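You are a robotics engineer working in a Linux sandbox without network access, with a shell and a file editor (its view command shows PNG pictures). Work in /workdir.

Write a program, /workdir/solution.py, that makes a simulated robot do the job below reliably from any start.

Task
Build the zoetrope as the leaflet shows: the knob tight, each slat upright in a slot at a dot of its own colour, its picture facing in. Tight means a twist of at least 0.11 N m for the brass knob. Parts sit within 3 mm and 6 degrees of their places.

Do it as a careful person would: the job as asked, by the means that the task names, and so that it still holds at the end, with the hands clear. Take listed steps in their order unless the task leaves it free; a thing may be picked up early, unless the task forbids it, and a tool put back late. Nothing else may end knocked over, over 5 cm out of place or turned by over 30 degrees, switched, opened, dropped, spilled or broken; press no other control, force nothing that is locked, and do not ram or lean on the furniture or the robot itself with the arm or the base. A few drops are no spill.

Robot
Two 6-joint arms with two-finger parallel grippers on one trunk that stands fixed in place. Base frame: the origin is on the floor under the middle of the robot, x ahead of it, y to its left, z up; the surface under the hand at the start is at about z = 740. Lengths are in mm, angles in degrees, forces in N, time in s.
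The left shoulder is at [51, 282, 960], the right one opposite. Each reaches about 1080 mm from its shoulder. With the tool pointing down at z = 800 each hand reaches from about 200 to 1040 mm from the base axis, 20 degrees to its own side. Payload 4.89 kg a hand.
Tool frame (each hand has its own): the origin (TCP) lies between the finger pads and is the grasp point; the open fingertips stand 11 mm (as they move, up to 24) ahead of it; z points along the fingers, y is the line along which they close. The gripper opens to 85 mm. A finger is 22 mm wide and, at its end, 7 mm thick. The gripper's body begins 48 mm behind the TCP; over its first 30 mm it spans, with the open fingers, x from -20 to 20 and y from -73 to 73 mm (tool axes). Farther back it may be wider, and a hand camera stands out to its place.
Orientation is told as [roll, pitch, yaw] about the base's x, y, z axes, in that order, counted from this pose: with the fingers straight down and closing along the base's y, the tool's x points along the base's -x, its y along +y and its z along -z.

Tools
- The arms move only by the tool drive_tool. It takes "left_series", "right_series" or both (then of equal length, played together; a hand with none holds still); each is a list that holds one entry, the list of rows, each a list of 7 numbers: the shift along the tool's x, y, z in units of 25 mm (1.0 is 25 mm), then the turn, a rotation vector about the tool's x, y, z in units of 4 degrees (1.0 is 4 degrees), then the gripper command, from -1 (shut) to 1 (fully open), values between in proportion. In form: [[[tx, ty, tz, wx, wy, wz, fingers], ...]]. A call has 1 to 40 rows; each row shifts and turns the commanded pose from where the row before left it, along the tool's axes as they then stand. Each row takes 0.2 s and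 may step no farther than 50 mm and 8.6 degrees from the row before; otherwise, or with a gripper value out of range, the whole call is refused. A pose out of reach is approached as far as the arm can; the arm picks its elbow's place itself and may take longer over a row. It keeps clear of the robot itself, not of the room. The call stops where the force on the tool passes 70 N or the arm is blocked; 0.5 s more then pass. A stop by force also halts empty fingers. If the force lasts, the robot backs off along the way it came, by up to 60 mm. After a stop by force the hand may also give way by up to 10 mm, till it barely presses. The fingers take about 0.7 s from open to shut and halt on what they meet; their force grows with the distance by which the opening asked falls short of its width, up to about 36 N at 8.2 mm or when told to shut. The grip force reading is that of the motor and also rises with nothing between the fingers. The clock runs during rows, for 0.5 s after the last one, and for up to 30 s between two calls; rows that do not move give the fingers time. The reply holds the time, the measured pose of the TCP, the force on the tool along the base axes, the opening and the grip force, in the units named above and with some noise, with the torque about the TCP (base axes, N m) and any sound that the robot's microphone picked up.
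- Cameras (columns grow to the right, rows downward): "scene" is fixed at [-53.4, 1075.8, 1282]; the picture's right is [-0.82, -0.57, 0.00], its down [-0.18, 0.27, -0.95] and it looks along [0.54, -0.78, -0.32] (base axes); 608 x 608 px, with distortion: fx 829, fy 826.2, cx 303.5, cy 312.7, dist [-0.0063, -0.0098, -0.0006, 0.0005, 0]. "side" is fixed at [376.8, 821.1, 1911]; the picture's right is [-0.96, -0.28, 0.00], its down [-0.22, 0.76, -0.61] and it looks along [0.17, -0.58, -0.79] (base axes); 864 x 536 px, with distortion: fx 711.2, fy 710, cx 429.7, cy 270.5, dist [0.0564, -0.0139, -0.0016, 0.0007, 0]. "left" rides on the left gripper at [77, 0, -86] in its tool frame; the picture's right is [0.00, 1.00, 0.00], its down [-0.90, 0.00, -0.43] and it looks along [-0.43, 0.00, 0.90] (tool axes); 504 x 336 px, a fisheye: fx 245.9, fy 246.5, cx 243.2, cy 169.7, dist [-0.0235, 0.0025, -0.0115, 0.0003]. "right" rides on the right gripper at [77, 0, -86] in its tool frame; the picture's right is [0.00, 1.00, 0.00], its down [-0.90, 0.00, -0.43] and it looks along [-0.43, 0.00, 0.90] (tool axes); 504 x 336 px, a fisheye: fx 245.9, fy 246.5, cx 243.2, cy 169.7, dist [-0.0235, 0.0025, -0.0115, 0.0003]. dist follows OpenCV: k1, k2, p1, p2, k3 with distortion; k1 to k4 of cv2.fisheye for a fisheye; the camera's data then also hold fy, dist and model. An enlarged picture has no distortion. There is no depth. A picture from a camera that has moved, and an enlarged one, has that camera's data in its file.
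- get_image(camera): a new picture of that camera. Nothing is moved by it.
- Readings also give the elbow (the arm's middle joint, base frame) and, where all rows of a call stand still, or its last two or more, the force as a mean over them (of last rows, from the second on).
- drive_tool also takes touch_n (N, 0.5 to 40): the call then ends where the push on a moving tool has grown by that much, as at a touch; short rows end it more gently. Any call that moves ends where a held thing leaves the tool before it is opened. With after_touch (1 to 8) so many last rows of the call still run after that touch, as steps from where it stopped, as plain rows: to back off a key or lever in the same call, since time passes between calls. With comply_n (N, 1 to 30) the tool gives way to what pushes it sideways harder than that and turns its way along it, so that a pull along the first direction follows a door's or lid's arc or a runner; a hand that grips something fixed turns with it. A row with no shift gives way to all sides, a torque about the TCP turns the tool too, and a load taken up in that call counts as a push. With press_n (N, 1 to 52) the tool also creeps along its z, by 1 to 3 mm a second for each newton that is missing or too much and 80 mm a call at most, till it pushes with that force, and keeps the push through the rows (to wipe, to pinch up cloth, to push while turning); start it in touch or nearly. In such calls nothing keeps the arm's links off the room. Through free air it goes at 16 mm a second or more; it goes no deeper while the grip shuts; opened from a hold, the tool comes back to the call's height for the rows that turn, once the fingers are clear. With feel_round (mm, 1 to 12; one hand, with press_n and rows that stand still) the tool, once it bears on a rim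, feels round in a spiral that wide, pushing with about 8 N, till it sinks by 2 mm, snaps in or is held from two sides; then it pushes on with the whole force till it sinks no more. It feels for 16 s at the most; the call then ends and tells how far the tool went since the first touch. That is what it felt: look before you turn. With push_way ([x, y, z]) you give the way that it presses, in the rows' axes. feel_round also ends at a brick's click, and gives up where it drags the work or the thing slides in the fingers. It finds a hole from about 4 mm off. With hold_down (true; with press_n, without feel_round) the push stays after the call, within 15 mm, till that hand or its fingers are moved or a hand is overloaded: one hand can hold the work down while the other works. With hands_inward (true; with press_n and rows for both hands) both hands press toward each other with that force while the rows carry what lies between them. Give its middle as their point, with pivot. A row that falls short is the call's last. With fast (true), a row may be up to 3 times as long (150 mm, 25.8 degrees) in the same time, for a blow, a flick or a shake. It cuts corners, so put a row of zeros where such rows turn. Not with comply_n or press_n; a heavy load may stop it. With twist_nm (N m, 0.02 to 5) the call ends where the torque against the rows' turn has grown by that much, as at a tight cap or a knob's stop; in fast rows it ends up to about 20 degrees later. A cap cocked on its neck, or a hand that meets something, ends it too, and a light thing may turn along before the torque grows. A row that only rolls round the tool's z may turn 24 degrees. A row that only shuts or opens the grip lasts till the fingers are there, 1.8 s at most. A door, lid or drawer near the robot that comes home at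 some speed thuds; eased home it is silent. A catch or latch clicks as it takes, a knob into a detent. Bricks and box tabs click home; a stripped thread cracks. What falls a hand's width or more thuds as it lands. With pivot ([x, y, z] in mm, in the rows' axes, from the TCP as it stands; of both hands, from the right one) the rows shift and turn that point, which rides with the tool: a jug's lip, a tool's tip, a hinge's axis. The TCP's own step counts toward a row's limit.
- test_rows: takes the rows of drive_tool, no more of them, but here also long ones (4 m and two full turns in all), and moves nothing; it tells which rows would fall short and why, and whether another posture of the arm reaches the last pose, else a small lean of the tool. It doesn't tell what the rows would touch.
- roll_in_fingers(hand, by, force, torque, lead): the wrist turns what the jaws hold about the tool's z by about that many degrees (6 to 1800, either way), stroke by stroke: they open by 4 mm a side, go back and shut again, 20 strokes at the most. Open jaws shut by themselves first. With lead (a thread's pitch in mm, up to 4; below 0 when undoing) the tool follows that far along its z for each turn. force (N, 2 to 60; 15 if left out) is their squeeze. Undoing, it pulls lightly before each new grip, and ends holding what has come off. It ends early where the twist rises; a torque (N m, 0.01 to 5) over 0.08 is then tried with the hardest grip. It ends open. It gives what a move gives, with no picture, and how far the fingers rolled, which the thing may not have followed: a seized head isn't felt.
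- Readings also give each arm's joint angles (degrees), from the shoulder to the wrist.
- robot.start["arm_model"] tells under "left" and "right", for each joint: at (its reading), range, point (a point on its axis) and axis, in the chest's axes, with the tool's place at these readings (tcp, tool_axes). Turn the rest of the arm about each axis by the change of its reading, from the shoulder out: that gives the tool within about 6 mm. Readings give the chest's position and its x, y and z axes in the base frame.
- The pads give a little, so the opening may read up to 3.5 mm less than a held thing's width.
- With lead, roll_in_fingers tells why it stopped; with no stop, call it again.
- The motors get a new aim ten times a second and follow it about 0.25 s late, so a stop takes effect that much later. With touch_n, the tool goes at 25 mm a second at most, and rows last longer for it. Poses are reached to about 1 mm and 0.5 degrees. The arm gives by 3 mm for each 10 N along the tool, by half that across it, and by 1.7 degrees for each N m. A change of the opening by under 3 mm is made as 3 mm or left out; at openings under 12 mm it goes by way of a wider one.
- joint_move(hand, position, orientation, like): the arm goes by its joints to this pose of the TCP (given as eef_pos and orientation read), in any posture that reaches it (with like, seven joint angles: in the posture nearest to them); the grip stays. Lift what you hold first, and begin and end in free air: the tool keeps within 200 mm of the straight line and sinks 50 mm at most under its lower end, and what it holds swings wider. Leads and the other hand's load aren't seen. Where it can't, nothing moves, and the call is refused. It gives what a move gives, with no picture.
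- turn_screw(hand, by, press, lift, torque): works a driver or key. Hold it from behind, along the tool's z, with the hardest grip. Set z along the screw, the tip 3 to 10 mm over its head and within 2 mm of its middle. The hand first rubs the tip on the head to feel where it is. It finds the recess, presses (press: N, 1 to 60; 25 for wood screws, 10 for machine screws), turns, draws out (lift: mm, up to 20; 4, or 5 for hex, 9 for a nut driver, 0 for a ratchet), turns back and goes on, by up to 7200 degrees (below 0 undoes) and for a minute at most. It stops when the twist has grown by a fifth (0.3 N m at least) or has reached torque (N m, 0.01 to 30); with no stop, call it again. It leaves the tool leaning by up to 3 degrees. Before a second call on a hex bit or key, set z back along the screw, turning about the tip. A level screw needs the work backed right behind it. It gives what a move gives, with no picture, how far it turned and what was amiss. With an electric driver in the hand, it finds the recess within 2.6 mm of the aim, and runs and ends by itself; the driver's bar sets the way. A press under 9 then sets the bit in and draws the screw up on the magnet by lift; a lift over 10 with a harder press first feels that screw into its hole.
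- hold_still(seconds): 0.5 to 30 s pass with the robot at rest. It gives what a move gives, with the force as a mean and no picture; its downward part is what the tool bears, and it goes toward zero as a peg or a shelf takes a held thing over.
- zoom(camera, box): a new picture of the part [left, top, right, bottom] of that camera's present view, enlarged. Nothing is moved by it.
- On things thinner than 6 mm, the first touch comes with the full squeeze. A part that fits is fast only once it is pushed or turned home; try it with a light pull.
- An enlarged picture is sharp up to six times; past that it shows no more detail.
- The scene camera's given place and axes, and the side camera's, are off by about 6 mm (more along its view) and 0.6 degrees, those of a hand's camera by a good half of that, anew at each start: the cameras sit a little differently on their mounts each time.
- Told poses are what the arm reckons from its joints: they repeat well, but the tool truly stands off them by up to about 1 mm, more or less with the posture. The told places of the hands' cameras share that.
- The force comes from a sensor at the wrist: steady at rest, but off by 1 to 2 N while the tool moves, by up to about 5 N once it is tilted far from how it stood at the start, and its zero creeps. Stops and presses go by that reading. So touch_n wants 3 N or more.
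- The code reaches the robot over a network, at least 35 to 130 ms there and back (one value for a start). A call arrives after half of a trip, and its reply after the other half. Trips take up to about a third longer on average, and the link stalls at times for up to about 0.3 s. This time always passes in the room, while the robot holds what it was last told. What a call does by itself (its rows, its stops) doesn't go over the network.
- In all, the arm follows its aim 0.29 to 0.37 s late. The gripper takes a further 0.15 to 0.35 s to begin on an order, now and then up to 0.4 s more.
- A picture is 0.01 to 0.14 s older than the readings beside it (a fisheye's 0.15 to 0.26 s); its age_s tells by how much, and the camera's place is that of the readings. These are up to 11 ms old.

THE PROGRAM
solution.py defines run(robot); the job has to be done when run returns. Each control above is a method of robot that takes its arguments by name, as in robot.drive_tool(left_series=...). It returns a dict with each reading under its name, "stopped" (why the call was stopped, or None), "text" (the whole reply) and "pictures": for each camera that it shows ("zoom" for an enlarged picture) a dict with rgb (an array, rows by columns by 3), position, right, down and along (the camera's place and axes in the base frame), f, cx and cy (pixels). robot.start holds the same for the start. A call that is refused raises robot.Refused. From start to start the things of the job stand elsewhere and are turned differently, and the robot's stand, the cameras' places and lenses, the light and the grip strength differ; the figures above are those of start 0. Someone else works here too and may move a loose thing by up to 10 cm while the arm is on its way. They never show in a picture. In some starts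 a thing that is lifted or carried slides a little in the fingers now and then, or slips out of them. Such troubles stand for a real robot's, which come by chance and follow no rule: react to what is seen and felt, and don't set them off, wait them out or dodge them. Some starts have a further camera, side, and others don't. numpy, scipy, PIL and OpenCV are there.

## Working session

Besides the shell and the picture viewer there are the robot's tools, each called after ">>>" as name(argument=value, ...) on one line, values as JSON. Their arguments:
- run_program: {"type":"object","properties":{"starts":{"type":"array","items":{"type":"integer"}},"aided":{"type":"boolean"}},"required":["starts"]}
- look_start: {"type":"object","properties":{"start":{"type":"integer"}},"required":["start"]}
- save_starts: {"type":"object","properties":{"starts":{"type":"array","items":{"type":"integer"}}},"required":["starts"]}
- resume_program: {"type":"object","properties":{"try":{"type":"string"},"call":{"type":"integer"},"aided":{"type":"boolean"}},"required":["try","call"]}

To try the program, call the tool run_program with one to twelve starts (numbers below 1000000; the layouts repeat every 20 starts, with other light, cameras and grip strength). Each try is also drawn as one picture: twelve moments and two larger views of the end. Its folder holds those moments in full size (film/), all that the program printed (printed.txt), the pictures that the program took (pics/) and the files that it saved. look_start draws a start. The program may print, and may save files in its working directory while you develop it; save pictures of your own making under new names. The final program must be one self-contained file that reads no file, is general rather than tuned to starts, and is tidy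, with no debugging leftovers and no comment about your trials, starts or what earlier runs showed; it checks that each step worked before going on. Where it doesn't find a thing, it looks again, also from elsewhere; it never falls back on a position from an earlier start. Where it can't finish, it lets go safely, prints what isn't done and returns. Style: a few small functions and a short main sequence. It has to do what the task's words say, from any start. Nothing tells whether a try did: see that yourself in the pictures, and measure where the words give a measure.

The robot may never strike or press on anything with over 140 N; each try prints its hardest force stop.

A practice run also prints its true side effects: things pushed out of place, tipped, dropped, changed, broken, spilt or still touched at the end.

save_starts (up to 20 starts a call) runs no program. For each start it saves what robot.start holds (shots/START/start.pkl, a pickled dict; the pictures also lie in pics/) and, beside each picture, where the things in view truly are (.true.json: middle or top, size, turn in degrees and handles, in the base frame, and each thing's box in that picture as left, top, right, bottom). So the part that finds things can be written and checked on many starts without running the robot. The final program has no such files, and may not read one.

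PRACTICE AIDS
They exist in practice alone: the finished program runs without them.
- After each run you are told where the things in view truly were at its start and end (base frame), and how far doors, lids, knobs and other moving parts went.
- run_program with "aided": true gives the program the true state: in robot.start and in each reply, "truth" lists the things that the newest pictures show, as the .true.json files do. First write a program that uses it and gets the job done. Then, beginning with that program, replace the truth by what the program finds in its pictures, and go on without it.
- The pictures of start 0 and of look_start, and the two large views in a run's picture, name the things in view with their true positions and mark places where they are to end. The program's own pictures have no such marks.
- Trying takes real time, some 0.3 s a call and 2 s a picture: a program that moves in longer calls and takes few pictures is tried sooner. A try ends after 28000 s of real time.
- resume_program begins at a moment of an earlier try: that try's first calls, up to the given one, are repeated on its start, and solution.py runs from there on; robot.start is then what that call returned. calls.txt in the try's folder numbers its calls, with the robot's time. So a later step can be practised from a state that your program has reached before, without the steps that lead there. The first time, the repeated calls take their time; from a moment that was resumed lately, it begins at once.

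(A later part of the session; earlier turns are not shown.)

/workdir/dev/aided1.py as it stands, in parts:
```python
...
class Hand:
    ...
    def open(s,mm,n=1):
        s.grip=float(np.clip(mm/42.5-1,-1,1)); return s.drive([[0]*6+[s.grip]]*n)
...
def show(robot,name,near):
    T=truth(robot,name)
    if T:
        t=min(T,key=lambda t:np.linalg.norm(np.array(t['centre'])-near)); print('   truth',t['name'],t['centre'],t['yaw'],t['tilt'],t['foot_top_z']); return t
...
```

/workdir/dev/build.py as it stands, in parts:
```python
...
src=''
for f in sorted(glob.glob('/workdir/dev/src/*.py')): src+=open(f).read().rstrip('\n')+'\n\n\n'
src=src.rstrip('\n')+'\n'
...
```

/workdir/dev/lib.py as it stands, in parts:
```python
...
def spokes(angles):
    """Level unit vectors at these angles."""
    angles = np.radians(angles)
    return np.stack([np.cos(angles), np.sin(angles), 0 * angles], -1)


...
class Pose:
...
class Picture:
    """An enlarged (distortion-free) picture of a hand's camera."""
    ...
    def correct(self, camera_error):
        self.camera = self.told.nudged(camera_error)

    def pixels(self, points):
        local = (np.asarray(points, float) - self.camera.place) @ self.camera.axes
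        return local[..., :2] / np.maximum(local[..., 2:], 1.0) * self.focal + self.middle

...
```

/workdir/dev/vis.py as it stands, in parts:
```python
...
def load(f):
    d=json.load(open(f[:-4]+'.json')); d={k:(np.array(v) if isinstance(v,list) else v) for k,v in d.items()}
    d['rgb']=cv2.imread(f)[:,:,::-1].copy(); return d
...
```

View /workdir/runs/012_start0/film.png

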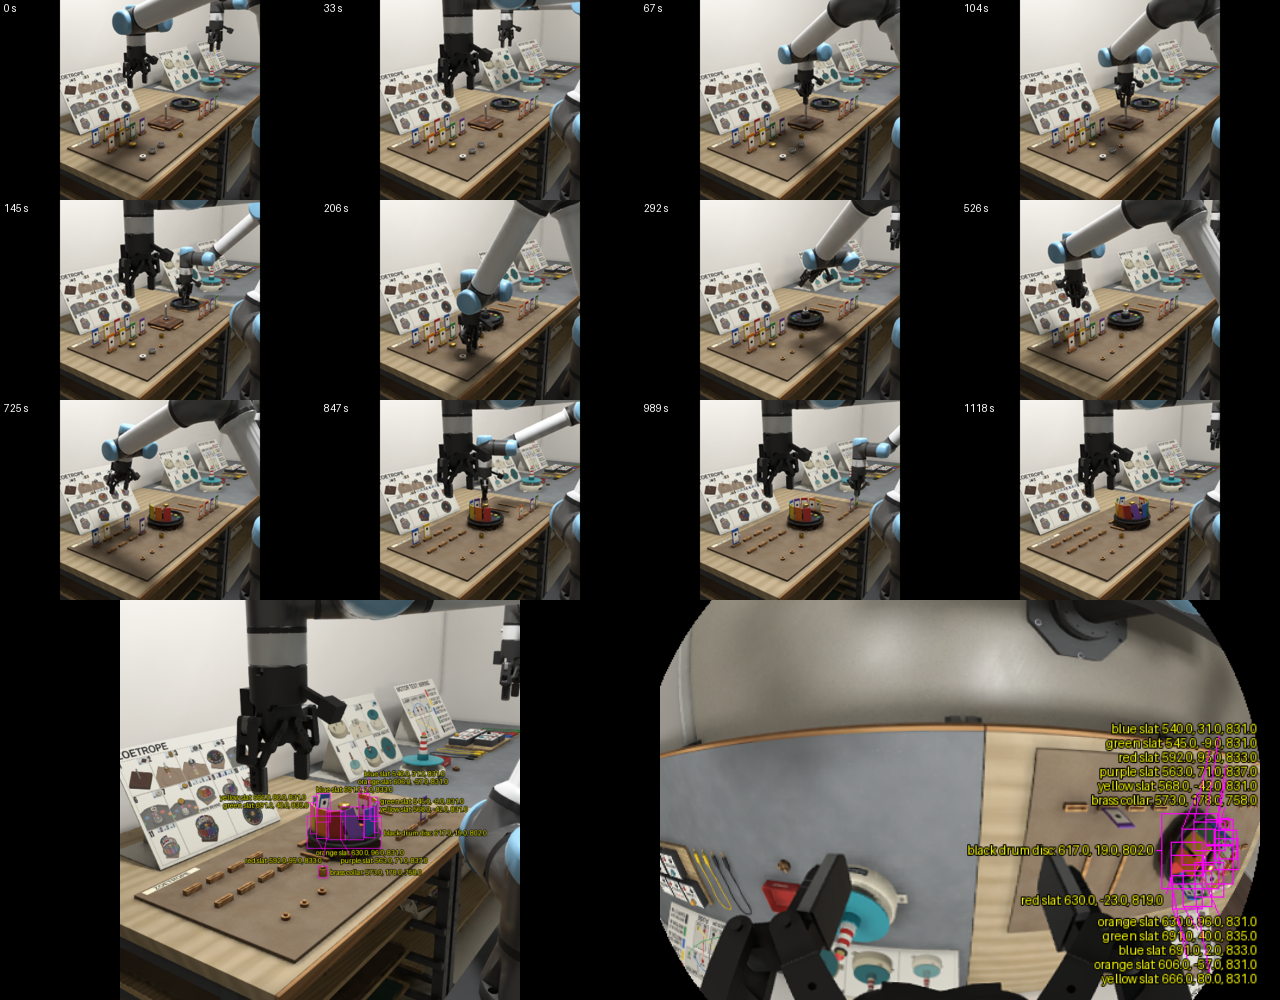

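```bash
cd /workdir && f=runs/012_start0/debug.txt; awk '$1>=320 && $1<=503' $f | grep '   \. ' | cut -c1-480; echo; grep 'dots\|SLAT\|placed' $f | cut -c1-120 | sed -n '9,60p'; echo; awk '$1>=566 && $1<=584' $f | grep '   \. ' | cut -c1-200;
```

```text
320.5    . l 2 rows  [625.6, 313.0, 776.7] [0.0, -0.2, -0.1] gap 28.4 F [-0.5, 0.1, 0.4] T [0.01, -0.04, -0.01]  
322.6    . l 6 rows  [625.4, 313.0, 794.7] [0.0, -0.2, -0.1] gap 28.4 F [-0.2, -0.1, -0.7] T [0.01, 0.0, -0.03]  
324.5    . l 6 rows  [625.2, 313.4, 974.5] [0.0, -0.1, -0.1] gap 28.4 F [-0.3, -0.5, -0.4] T [0.05, 0.0, -0.01]  
327.8    . l 12 rows  [639.7, 41.0, 886.8] [0.0, -0.2, -0.1] gap 28.4 F [0.2, -0.1, -0.9] T [-0.01, 0.07, 0.0]  
329.6    . l 15 rows {'touch_n': 4, 'comply_n': 2} [640.1, 40.3, 877.7] [-0.1, -0.1, -0.1] gap 28.4 F [-0.1, 0.4, -1.4] T [-0.06, 0.03, -0.01] stopped in row 6 (left hand): the force on the tool changed by as much as was asked; the commanded pose now li 
396.8    . l  [639.2, 40.2, 877.6] [-0.3, -0.4, -170.2] gap 43.6 F [-0.7, 0.3, 0.2] T [-0.05, -0.04, -0.03]  fingers rolled: 1070.0|strokes: 7
461.1    . l  [639.2, 39.7, 875.0] [-0.3, 0.1, -170.8] gap 42.5 F [-0.4, 0.2, 0.1] T [-0.02, -0.01, 0.0]  fingers rolled: 900.0|strokes: 6
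499.2    . l  [639.7, 39.7, 874.6] [-0.2, 0.3, -114.8] gap 43.1 F [-0.5, 0.2, 0.1] T [-0.03, -0.03, -0.01] the twist at the wrist rose to the torque asked for fingers rolled: 306.0|strokes: 4
500.5    . l 1 rows  [639.9, 39.8, 874.6] [-0.2, 0.3, -114.8] gap 49.9 F [-0.6, 0.2, -0.1] T [-0.04, -0.04, -0.01]  
502.0    . l 1 rows  [639.8, 39.8, 874.6] [-0.2, 0.3, -114.8] gap 85.1 F [-0.4, 0.2, 0.0] T [-0.03, -0.01, -0.01]  

590.9    pic 76 look<dots<main<run<<module>
590.9 dots 12 [639.93  41.26 801.  ] 128.16 (np.float64(3.5), 4, -1)
621.0 SLAT foot 794.6 [-0.1  0.1  0.4]
625.2 TRUTH placed orange slat [630.0, 117.0, 823.0] yaw 8.0 tilt 1 [784.0, 862.0] in hand [ -0.47  -0.3  110.  ] hand y
631.0    pic 84 look<dots<main<run<<module>
631.0 dots 12 [639.96  41.4  801.  ] 128.16 (np.float64(3.6666666666666665), 4, -1)
659.9 SLAT foot 795.6 [-0.5  0.   0.7]
663.9 TRUTH placed yellow slat [669.0, 113.0, 823.0] yaw -22.0 tilt 0 [784.0, 862.0] in hand [5.000e-02 1.090e+00 1.109e
669.6    pic 92 look<dots<main<run<<module>
669.6 dots 12 [639.81  41.2  801.  ] 128.15 (np.float64(3.5), 4, -1)
711.7 SLAT foot 794.9 [-0.2  0.   0.8]
715.7 TRUTH placed green slat [702.0, 88.0, 823.0] yaw -52.0 tilt 0 [784.0, 862.0] in hand [ -0.92   0.63 110.  ] hand y
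722.2    pic 101 look<dots<main<run<<module>
722.2 dots 11 [640.  40. 853.] 128.02 (np.float64(3.909090909090909), 4, -1)
749.7 SLAT foot 795.3 [-0.5  0.2  0.4]
753.7 TRUTH placed blue slat [718.0, 52.0, 823.0] yaw -82.0 tilt 0 [784.0, 862.0] in hand [  0.33   1.09 109.6 ] hand ya
761.3    pic 109 look<dots<main<run<<module>
761.3 dots 10 [640.  40. 853.] 127.92 (np.float64(3.8), 4, -1)
789.2 SLAT foot 794.9 [-0.5  0.3  0.9]
793.1 TRUTH placed purple slat [712.0, 11.0, 823.0] yaw -112.0 tilt 2 [784.0, 862.0] in hand [ 6.000e-02 -9.000e-02  1.0
803.9    pic 117 look<dots<main<run<<module>
803.9 dots 9 [640.  40. 853.] 128.14 (np.float64(3.6666666666666665), 4, -1)
845.3 SLAT foot 796.3 [ 0.1 -0.3  0.2]
849.3 TRUTH placed red slat [689.0, -21.0, 823.0] yaw -142.0 tilt 0 [784.0, 862.0] in hand [ -0.14   0.   111.1 ] hand y
855.4    pic 126 look<dots<main<run<<module>
855.4 dots 8 [640.  40. 853.] 127.73 (np.float64(3.75), 4, -1)
875.8    pic 127 look<dots<main<run<<module>
875.8 dots 8 [640.  40. 853.] 127.92 (np.float64(4.0), 4, -1)
879.7    pic 128 look<dots<main<run<<module>
879.7 dots 8 [640.  40. 853.] 127.93 (np.float64(3.25), 4, -1)
908.6 SLAT foot 794.6 [-0.1 -0.3  0.4]
912.6 TRUTH placed orange slat [652.0, -36.0, 823.0] yaw -172.0 tilt 1 [784.0, 862.0] in hand [ -0.92   0.4  109.1 ] han
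923.4    pic 136 look<dots<main<run<<module>
923.4 dots 9 [640.  40. 853.] 127.78 (np.float64(4.111111111111111), 4, -1)
953.6 SLAT foot 795.5 [ 1.  -0.1  3.6]
957.6 TRUTH placed yellow slat [612.0, -32.0, 823.0] yaw 158.0 tilt 0 [784.0, 862.0] in hand [ -2.32  -0.25 109.8 ] hand
968.4    pic 144 look<dots<main<run<<module>
968.4 dots 8 [640.  40. 853.] 127.65 (np.float64(3.75), 4, -1)
1010.6 SLAT foot 794.6 [ 0.2 -0.3  1.1]
1014.6 TRUTH placed green slat [582.0, -11.0, 825.0] yaw 128.0 tilt 7 [784.0, 866.0] in hand [ -5.04   0.24 107.62] hand
1024.9    pic 153 look<dots<main<run<<module>
1024.9 dots 10 [640.  40. 853.] 127.81 (np.float64(4.2), 4, -1)
1056.8 SLAT foot 795.8 [-0.6 -0.1  2.1]
1060.8 TRUTH placed blue slat [565.0, 30.0, 823.0] yaw 98.0 tilt 2 [784.0, 862.0] in hand [ -0.3    2.96 110.3 ] hand ya
1071.1    pic 161 look<dots<main<run<<module>
1071.1 dots 8 [640.  40. 853.] 127.78 (np.float64(3.75), 4, -1)
1104.2 SLAT foot 794.7 [-0.6 -0.5 -7.2]
1108.1 TRUTH placed purple slat [563.0, 71.0, 837.0] yaw 53.0 tilt 19 [794.0, 879.0] in hand [-0.52  3.42 95.52] hand ya
1113.3    pic 169 look<dots<main<run<<module>
1113.3 dots 2 [640.  40. 853.] 141.25 (np.float64(62.5), 5, -1)

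567.9    . l 7 rows  [639.7, 40.1, 900.5] [-0.2, -0.1, 0.1] gap 85.1 F [-0.1, 0.3, 0.5] T [-0.03, 0.02, -0.03]  
569.4    . l 1 rows  [640.6, 40.8, 900.7] [-0.2, -0.1, 0.1] gap 56.3 F [-0.5, 0.0, 0.7] T [-0.01, -0.04, -0.02]  
573.4    . l 16 rows {'touch_n': 5} [640.1, 39.9, 838.4] [-0.2, -0.1, 0.1] gap 56.3 F [-0.9, -0.5, 0.7] T [0.06, -0.1, 0.0]  
575.5    . l 1 rows  [640.1, 39.8, 838.1] [-0.2, -0.1, 0.1] gap 29.3 F [-0.1, -0.8, 0.6] T [-0.01, 0.01, 0.0]  
576.6    . l 2 rows  [640.1, 39.8, 838.1] [-0.2, -0.1, 0.2] gap 29.3 F [-0.6, -1.2, 0.5] T [0.04, -0.04, 0.02]  
578.8    . l 7 rows  [640.3, 40.4, 838.2] [-0.2, -0.1, 39.8] gap 28.4 F [-1.1, 0.1, 0.8] T [0.1, -0.08, 0.0]  
580.1    . l 1 rows  [640.3, 40.4, 838.2] [-0.2, -0.1, 39.8] gap 56.3 F [-0.7, 0.0, 0.6] T [0.02, -0.07, -0.01]  
581.2    . l 2 rows  [640.3, 40.4, 838.2] [-0.2, -0.1, 39.8] gap 56.3 F [-0.5, -0.6, 0.7] T [0.1, -0.04, -0.02]  
582.7    . l 4 rows  [640.2, 40.3, 900.2] [-0.1, -0.1, 39.8] gap 56.3 F [-0.5, 0.2, 0.0] T [-0.04, -0.03, -0.04]  
```

```bash
cd /workdir && f=runs/012_start0/debug.txt; awk '$1>=1056' $f | grep -v '   pic' | cut -c1-210; cat > dev/show.py <<'E'
import pickle,sys,cv2,numpy as np
# usage: show.py run cols size idx...
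L=pickle.load(open(f'/workdir/runs/{sys.argv[1]}/log.pkl','rb')); cols,h=int(sys.argv[2]),int(sys.argv[3]); ims=[]
idx=[]
for a in sys.argv[4:]:
    idx+=list(range(int(a.split('-')[0]),int(a.split('-')[-1])+1))
for i in idx:
    a=cv2.imdecode(L['pics'][i]['jpg'],1)[:,:,::-1].copy(); k=h/max(a.shape[:2]); a=cv2.resize(a,None,fx=k,fy=k,interpolation=cv2.INTER_AREA if k<1 else cv2.INTER_CUBIC)
    a=np.pad(a,((0,h-a.shape[0]),(0,h-a.shape[1]),(0,0))); cv2.putText(a,str(i),(3,14),0,0.5,(0,255,255),1); ims.append(a)
while len(ims)%cols: ims.append(np.zeros_like(ims[0]))
cv2.imwrite('/tmp/m.png',np.vstack([np.hstack(ims[i:i+cols]) for i in range(0,len(ims),cols)]))
E
python dev/show.py 012_start0 5 300 161-169 66-75
```

```text
1056.8    . l 11 rows {'touch_n': 5} [562.3, 30.1, 873.8] [-0.1, -0.1, -82.4] gap 2.9 F [-0.6, -0.1, 2.1] T [0.05, -0.08, 0.01]  
1056.8 SLAT foot 795.8 [-0.6 -0.1  2.1]
1058.1    . l 1 rows  [562.2, 30.1, 873.8] [-0.1, -0.1, -82.4] gap 16.1 F [-1.4, -0.3, 1.8] T [0.06, -0.14, 0.01]  
1059.2    . l 2 rows  [562.2, 30.1, 873.8] [-0.1, -0.1, -82.4] gap 16.1 F [-1.0, -0.3, 1.4] T [0.05, -0.09, 0.0]  
1060.8    . l 4 rows  [562.0, 30.1, 933.3] [0.0, -0.1, -82.4] gap 16.1 F [-0.9, -0.2, 1.2] T [0.02, -0.11, -0.02]  
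1060.8 TRUTH placed blue slat [565.0, 30.0, 823.0] yaw 98.0 tilt 2 [784.0, 862.0] in hand [ -0.3    2.96 110.3 ] hand yaw -82
1060.8    wanted [562.72  29.4  853.  ] -172.19
1062.7    . l 1 rows  [562.0, 30.1, 933.2] [-0.1, -0.1, -82.4] gap 84.7 F [-0.8, -0.3, 1.2] T [0.05, -0.09, -0.02]  
1066.6    . l 16 rows  [398.8, 524.7, 1080.5] [0.2, 0.0, 0.1] gap 84.7 F [-0.6, -0.9, 1.0] T [0.12, -0.05, 0.01]  
1071.1    . r 19 rows  [716.5, 40.6, 960.3] [0.0, 0.2, -0.1] gap 85.1 F [-0.4, -0.5, -0.9] T [0.08, -0.05, 0.0]  
1071.1 dots 8 [640.  40. 853.] 127.78 (np.float64(3.75), 4, -1)
1074.4    . r 12 rows  [562.1, -244.0, 942.1] [0.0, -14.8, -0.3] gap 85.1 F [-0.4, -0.5, -0.4] T [0.07, -0.11, -0.02]  
1078.7    . r 17 rows  [523.7, -320.9, 937.0] [-0.4, -0.1, -90.1] gap 85.1 F [0.1, -1.0, -0.7] T [0.15, 0.0, 0.0]  
1078.7 TRUTH overhead purple slat [713.0, 11.0, 823.0] yaw -112.0 tilt 0 [784.0, 862.0] in hand [332.43 189.51 112.1 ] hand yaw -90
1080.8    . r 1 rows  [523.6, -320.9, 937.1] [-0.4, -0.1, -90.1] gap 16.5 F [-0.1, -1.1, -1.1] T [0.16, -0.02, 0.0]  
1083.7    . r 11 rows  [712.2, 11.6, 906.3] [-0.4, -0.1, -90.1] gap 16.5 F [-0.1, -0.7, -0.7] T [0.12, -0.02, -0.01]  
1083.7 TRUTH pregrasp purple slat [713.0, 11.0, 823.0] yaw -112.0 tilt 0 [784.0, 862.0] in hand [-0.45  1.38 83.29] hand yaw -90
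1085.2    . r 3 rows  [712.1, 11.4, 906.3] [-0.4, -0.1, -90.1] gap 16.5 F [-0.3, -0.9, -1.0] T [0.14, -0.04, -0.02]  
1086.7    . r 4 rows  [712.2, 11.2, 854.5] [-0.4, -0.1, -90.1] gap 16.5 F [0.1, -0.7, -0.9] T [0.1, 0.0, 0.01]  
1088.8    . r 7 rows {'touch_n': 6} [711.9, 11.3, 826.1] [-0.4, -0.1, -90.1] gap 16.5 F [-0.5, -0.5, -0.6] T [0.08, -0.08, 0.02]  
1090.4    . r 1 rows  [713.9, 14.1, 826.6] [0.1, 0.4, -91.5] gap 9.2 F [5.3, 7.1, -0.4] T [0.27, -0.23, -0.79]  
1091.5    . r 2 rows  [713.9, 14.2, 826.6] [0.1, 0.5, -91.5] gap 9.2 F [5.3, 7.7, -0.3] T [0.29, -0.24, -0.78]  
1091.5 TRUTH gripped purple slat [714.0, 15.0, 823.0] yaw -107.0 tilt 0 [784.0, 863.0] in hand [0.77 0.07 3.61] hand yaw -92
1093.6    . r 6 rows  [712.5, 14.1, 843.1] [0.2, 0.9, -91.4] gap 7.3 F [2.0, 7.4, -4.1] T [0.55, -0.36, -0.8]  
1095.4    . r 5 rows  [714.1, 13.8, 976.9] [0.0, 0.0, -90.1] gap 3.3 F [0.3, -0.6, -7.3] T [0.07, -0.45, -0.02]  
1095.4 TRUTH lifted purple slat [714.0, 12.0, 972.0] yaw -90.0 tilt 11 [930.0, 1013.0] in hand [-1.8 -0.1  4.9] hand yaw -90
1101.1    . r 24 rows  [567.0, 69.4, 894.5] [0.3, 0.3, 67.5] gap 3.3 F [-0.3, -0.8, -6.8] T [0.37, 0.38, 0.0]  
1101.1 TRUTH above purple slat [568.0, 71.0, 890.0] yaw 68.0 tilt 11 [848.0, 931.0] in hand [-1.88 -0.34  4.49] hand yaw 67
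1104.2    . r 11 rows {'touch_n': 5} [566.6, 69.1, 872.7] [0.3, 0.3, 67.5] gap 3.3 F [-0.6, -0.5, -7.2] T [0.32, 0.34, 0.01]  
1104.2 SLAT foot 794.7 [-0.6 -0.5 -7.2]
1105.5    . r 1 rows  [566.9, 69.3, 873.1] [0.3, 0.1, 67.9] gap 16.1 F [-0.3, -0.8, -0.4] T [0.13, -0.04, 0.0]  
1106.6    . r 2 rows  [566.9, 69.3, 873.0] [0.3, 0.1, 67.9] gap 16.1 F [-0.5, -0.9, -0.6] T [0.13, -0.08, -0.01]  
1108.1    . r 4 rows  [566.5, 69.2, 932.5] [0.3, 0.1, 67.9] gap 16.1 F [-0.1, -0.5, -1.4] T [0.08, -0.02, -0.01]  
1108.1 TRUTH placed purple slat [563.0, 71.0, 837.0] yaw 53.0 tilt 19 [794.0, 879.0] in hand [-0.52  3.42 95.52] hand yaw 68
1108.1    wanted [567.79  69.5  853.  ] -202.22
1110.0    . r 1 rows  [566.5, 69.2, 932.4] [0.3, 0.1, 67.9] gap 85.1 F [-0.3, -0.3, -1.1] T [0.05, -0.04, 0.0]  
1113.3    . r 13 rows  [716.5, 39.6, 960.9] [-0.3, -0.2, 0.0] gap 85.1 F [-0.2, -0.5, -0.9] T [0.08, -0.04, 0.0]  
1113.3 dots 2 [640.  40. 853.] 141.25 (np.float64(62.5), 5, -1)
1118.0    . r 19 rows  [398.9, -525.0, 1080.1] [-0.3, -0.2, 0.0] gap 85.1 F [-0.4, -0.4, -1.0] T [0.07, -0.05, -0.01]  
```

View /tmp/m.png

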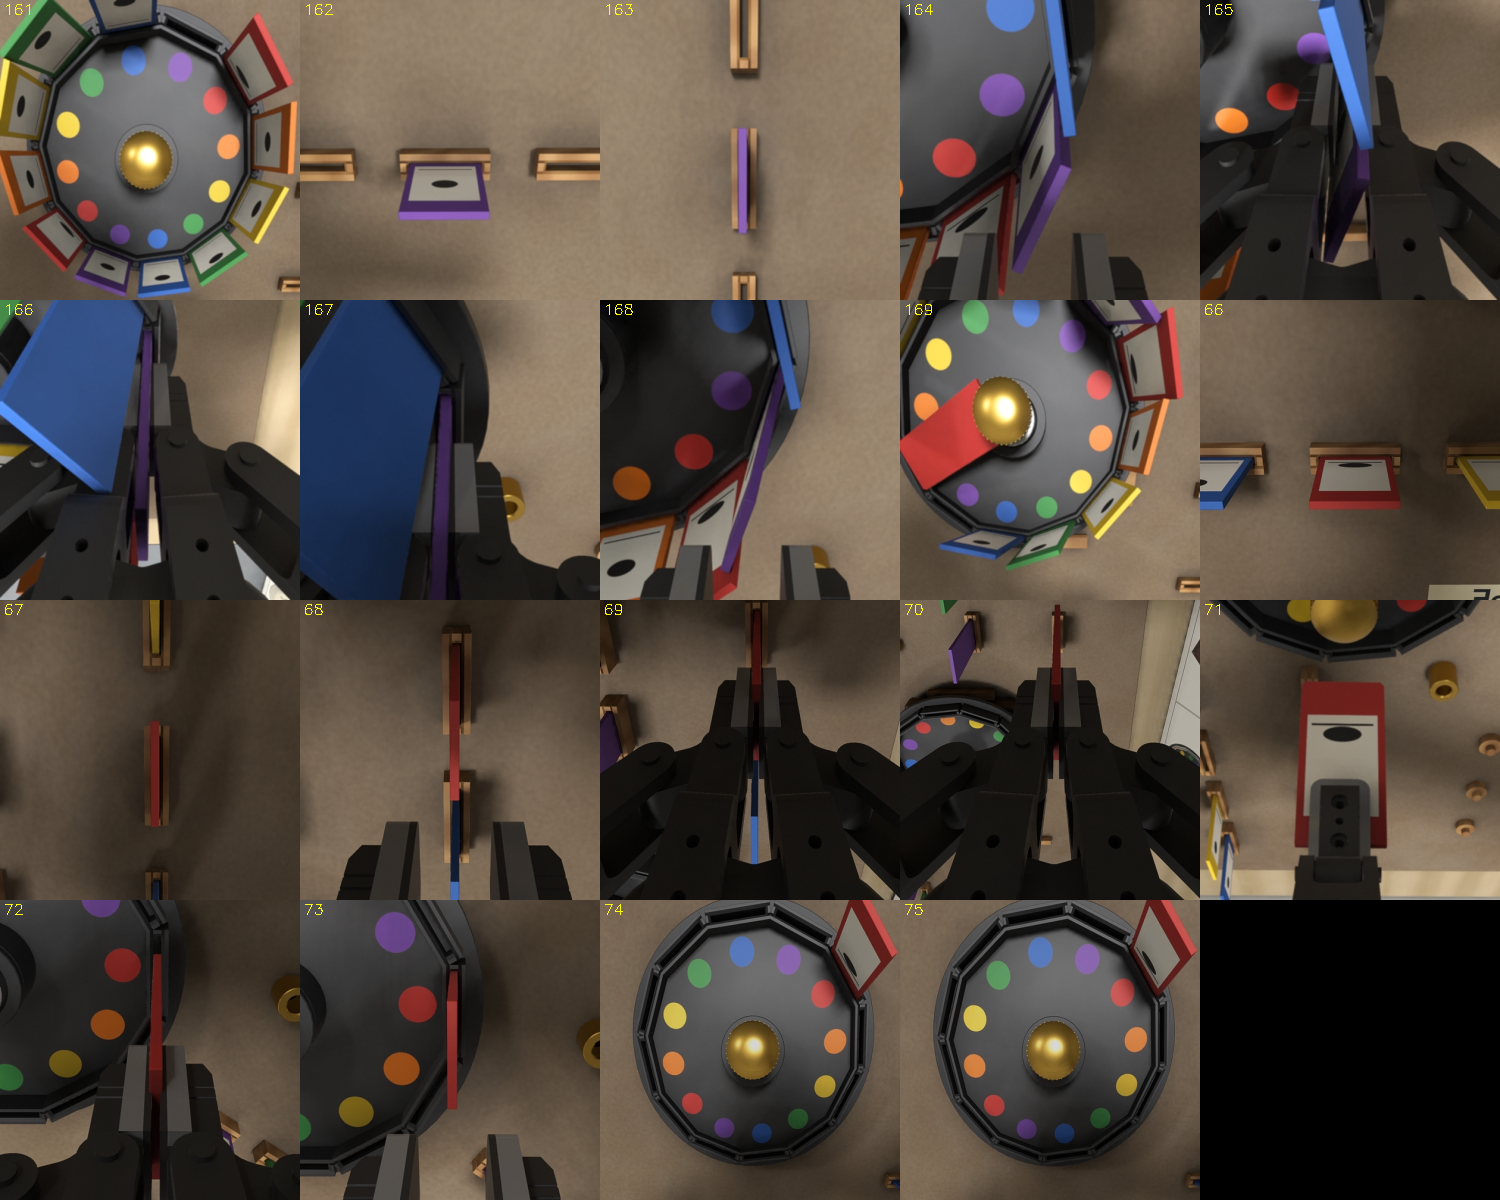

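```bash
cd /workdir && python dev/show.py 012_start0 5 300 52-64 12 13
```

```text
(no output)
```

View /tmp/m.png

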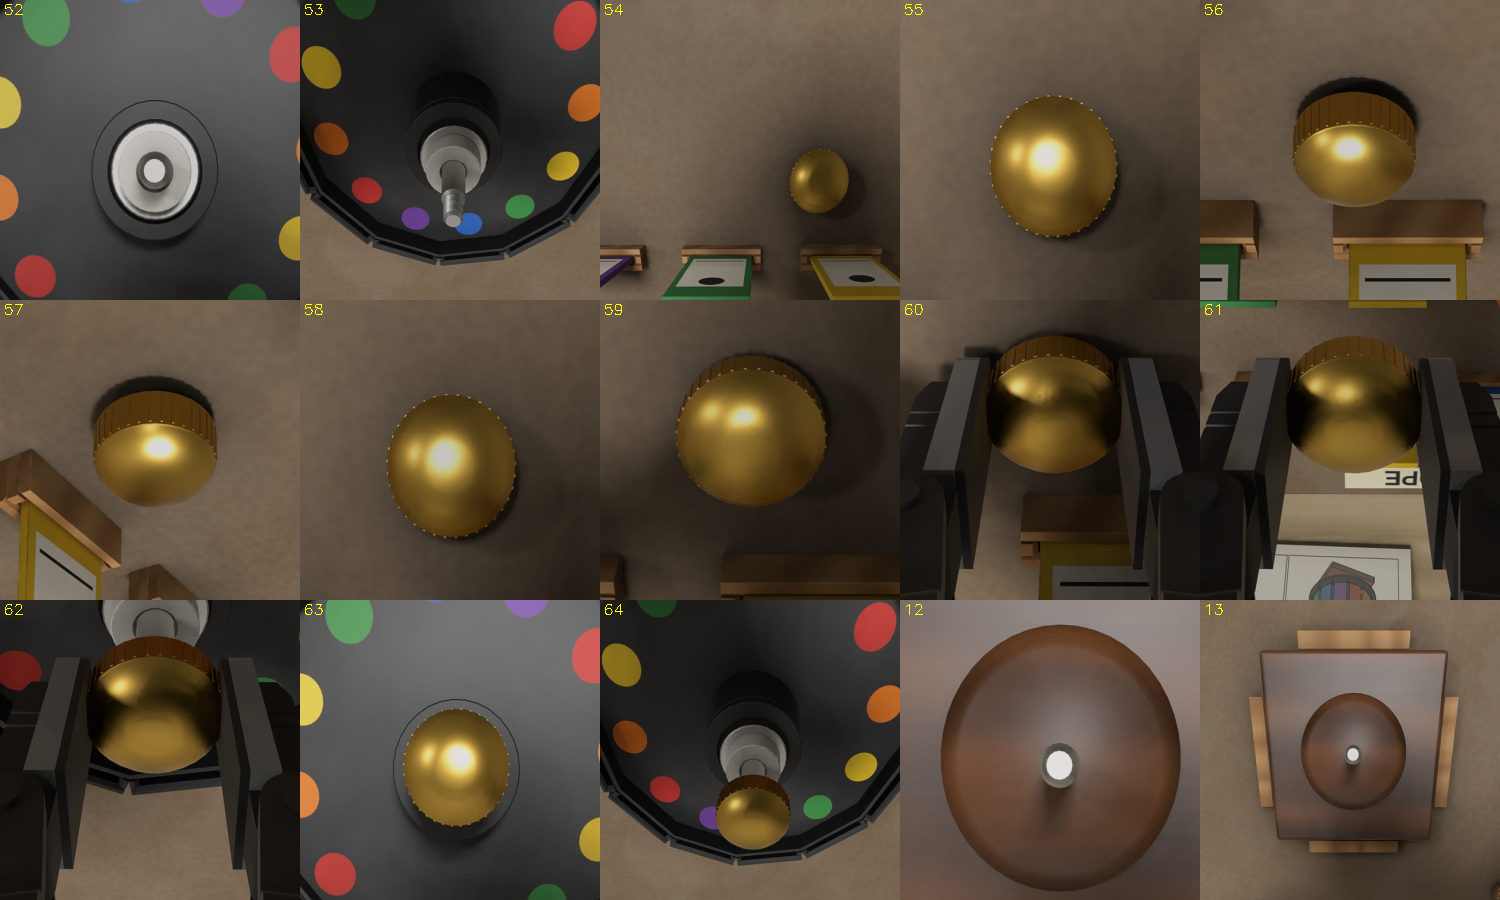

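```bash
cd /workdir && cat > dev/off.py <<'E'
import sys,pickle; sys.path.insert(0,'/workdir/dev')
import numpy as np,cv2
import lib; from lib import *
np.set_printoptions(precision=2,suppress=True,linewidth=160)
class FakeHand:
    def __init__(s,side,err): s.side=side; s.camera_error=err
def pic(d,err=None):
    p=Picture.__new__(Picture); p.rgb=cv2.imdecode(d['jpg'],1); p.focal=d['f']; p.middle=d['middle']; p.told=Pose(*d['told']); p.tool=Pose(*d['tool']); p.gap=d['gap']
    e=d['err'] if err is None else err[d['side']]
    p.hand=FakeHand(d['side'],e); p.correct(e); p.truth=d['truth']; p.tag=d['tag']; p.time=d['time']; return p
def load(run,err=None):
    L=pickle.load(open(f'/workdir/runs/{run}/log.pkl','rb')); P=[pic(d,err) for d in L['pics']]
    for i,p in enumerate(P): p.n=i
    return P,L
def draw(p,*sets,k=1):
    a=cv2.resize(p.rgb[:,:,::-1].copy(),None,fx=k,fy=k,interpolation=cv2.INTER_CUBIC)
    for s,c in zip(sets,[(0,255,0),(255,0,255),(255,255,0),(0,0,255),(255,255,255),(0,255,255)]*9):
        for u in (p.pixels(np.atleast_2d(s))+.5)*k-.5: cv2.circle(a,tuple(int(v) for v in np.round(u*8)),6,c,-1,cv2.LINE_AA,3)
    cv2.putText(a,str(getattr(p,'n','')),(3,14),0,0.5,(0,255,255),1); return a
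def mont(ims,cols,h=400,out='/tmp/m.png'):
    r=[]
    for a in ims:
        k=h/max(a.shape[:2]); a=cv2.resize(a,None,fx=k,fy=k,interpolation=cv2.INTER_AREA if k<1 else cv2.INTER_CUBIC)
        if a.ndim==2: a=cv2.cvtColor(a,cv2.COLOR_GRAY2BGR)
        r.append(np.pad(a,((0,h-a.shape[0]),(0,h-a.shape[1]),(0,0))))
    while len(r)%cols: r.append(np.zeros_like(r[0]))
    cv2.imwrite(out,np.vstack([np.hstack(r[i:i+cols]) for i in range(0,len(r),cols)]))
def circ(c,r,n=36): return np.array(c)+r*spokes(np.arange(n)*360/n)
E
python - <<'E'
import sys; sys.path.insert(0,'dev'); from off import *
P,L=load('012_start0')
K=np.array([625.47,313.19,0])
ims=[draw(P[i],circ(K+[0,0,752],14.5),circ(K+[0,0,762],14.5),K+[0,0,769]) for i in(55,56,57)]
K=np.array([640.1,41.2,0])
ims+=[draw(P[i],circ(K+[0,0,752+92],14.5),circ(K+[0,0,762+92],14.5),K+[0,0,769+92],circ(K+[0,0,823],12)) for i in(62,63,64)]
mont(ims,3,500)
E
```

```text
(no output)
```

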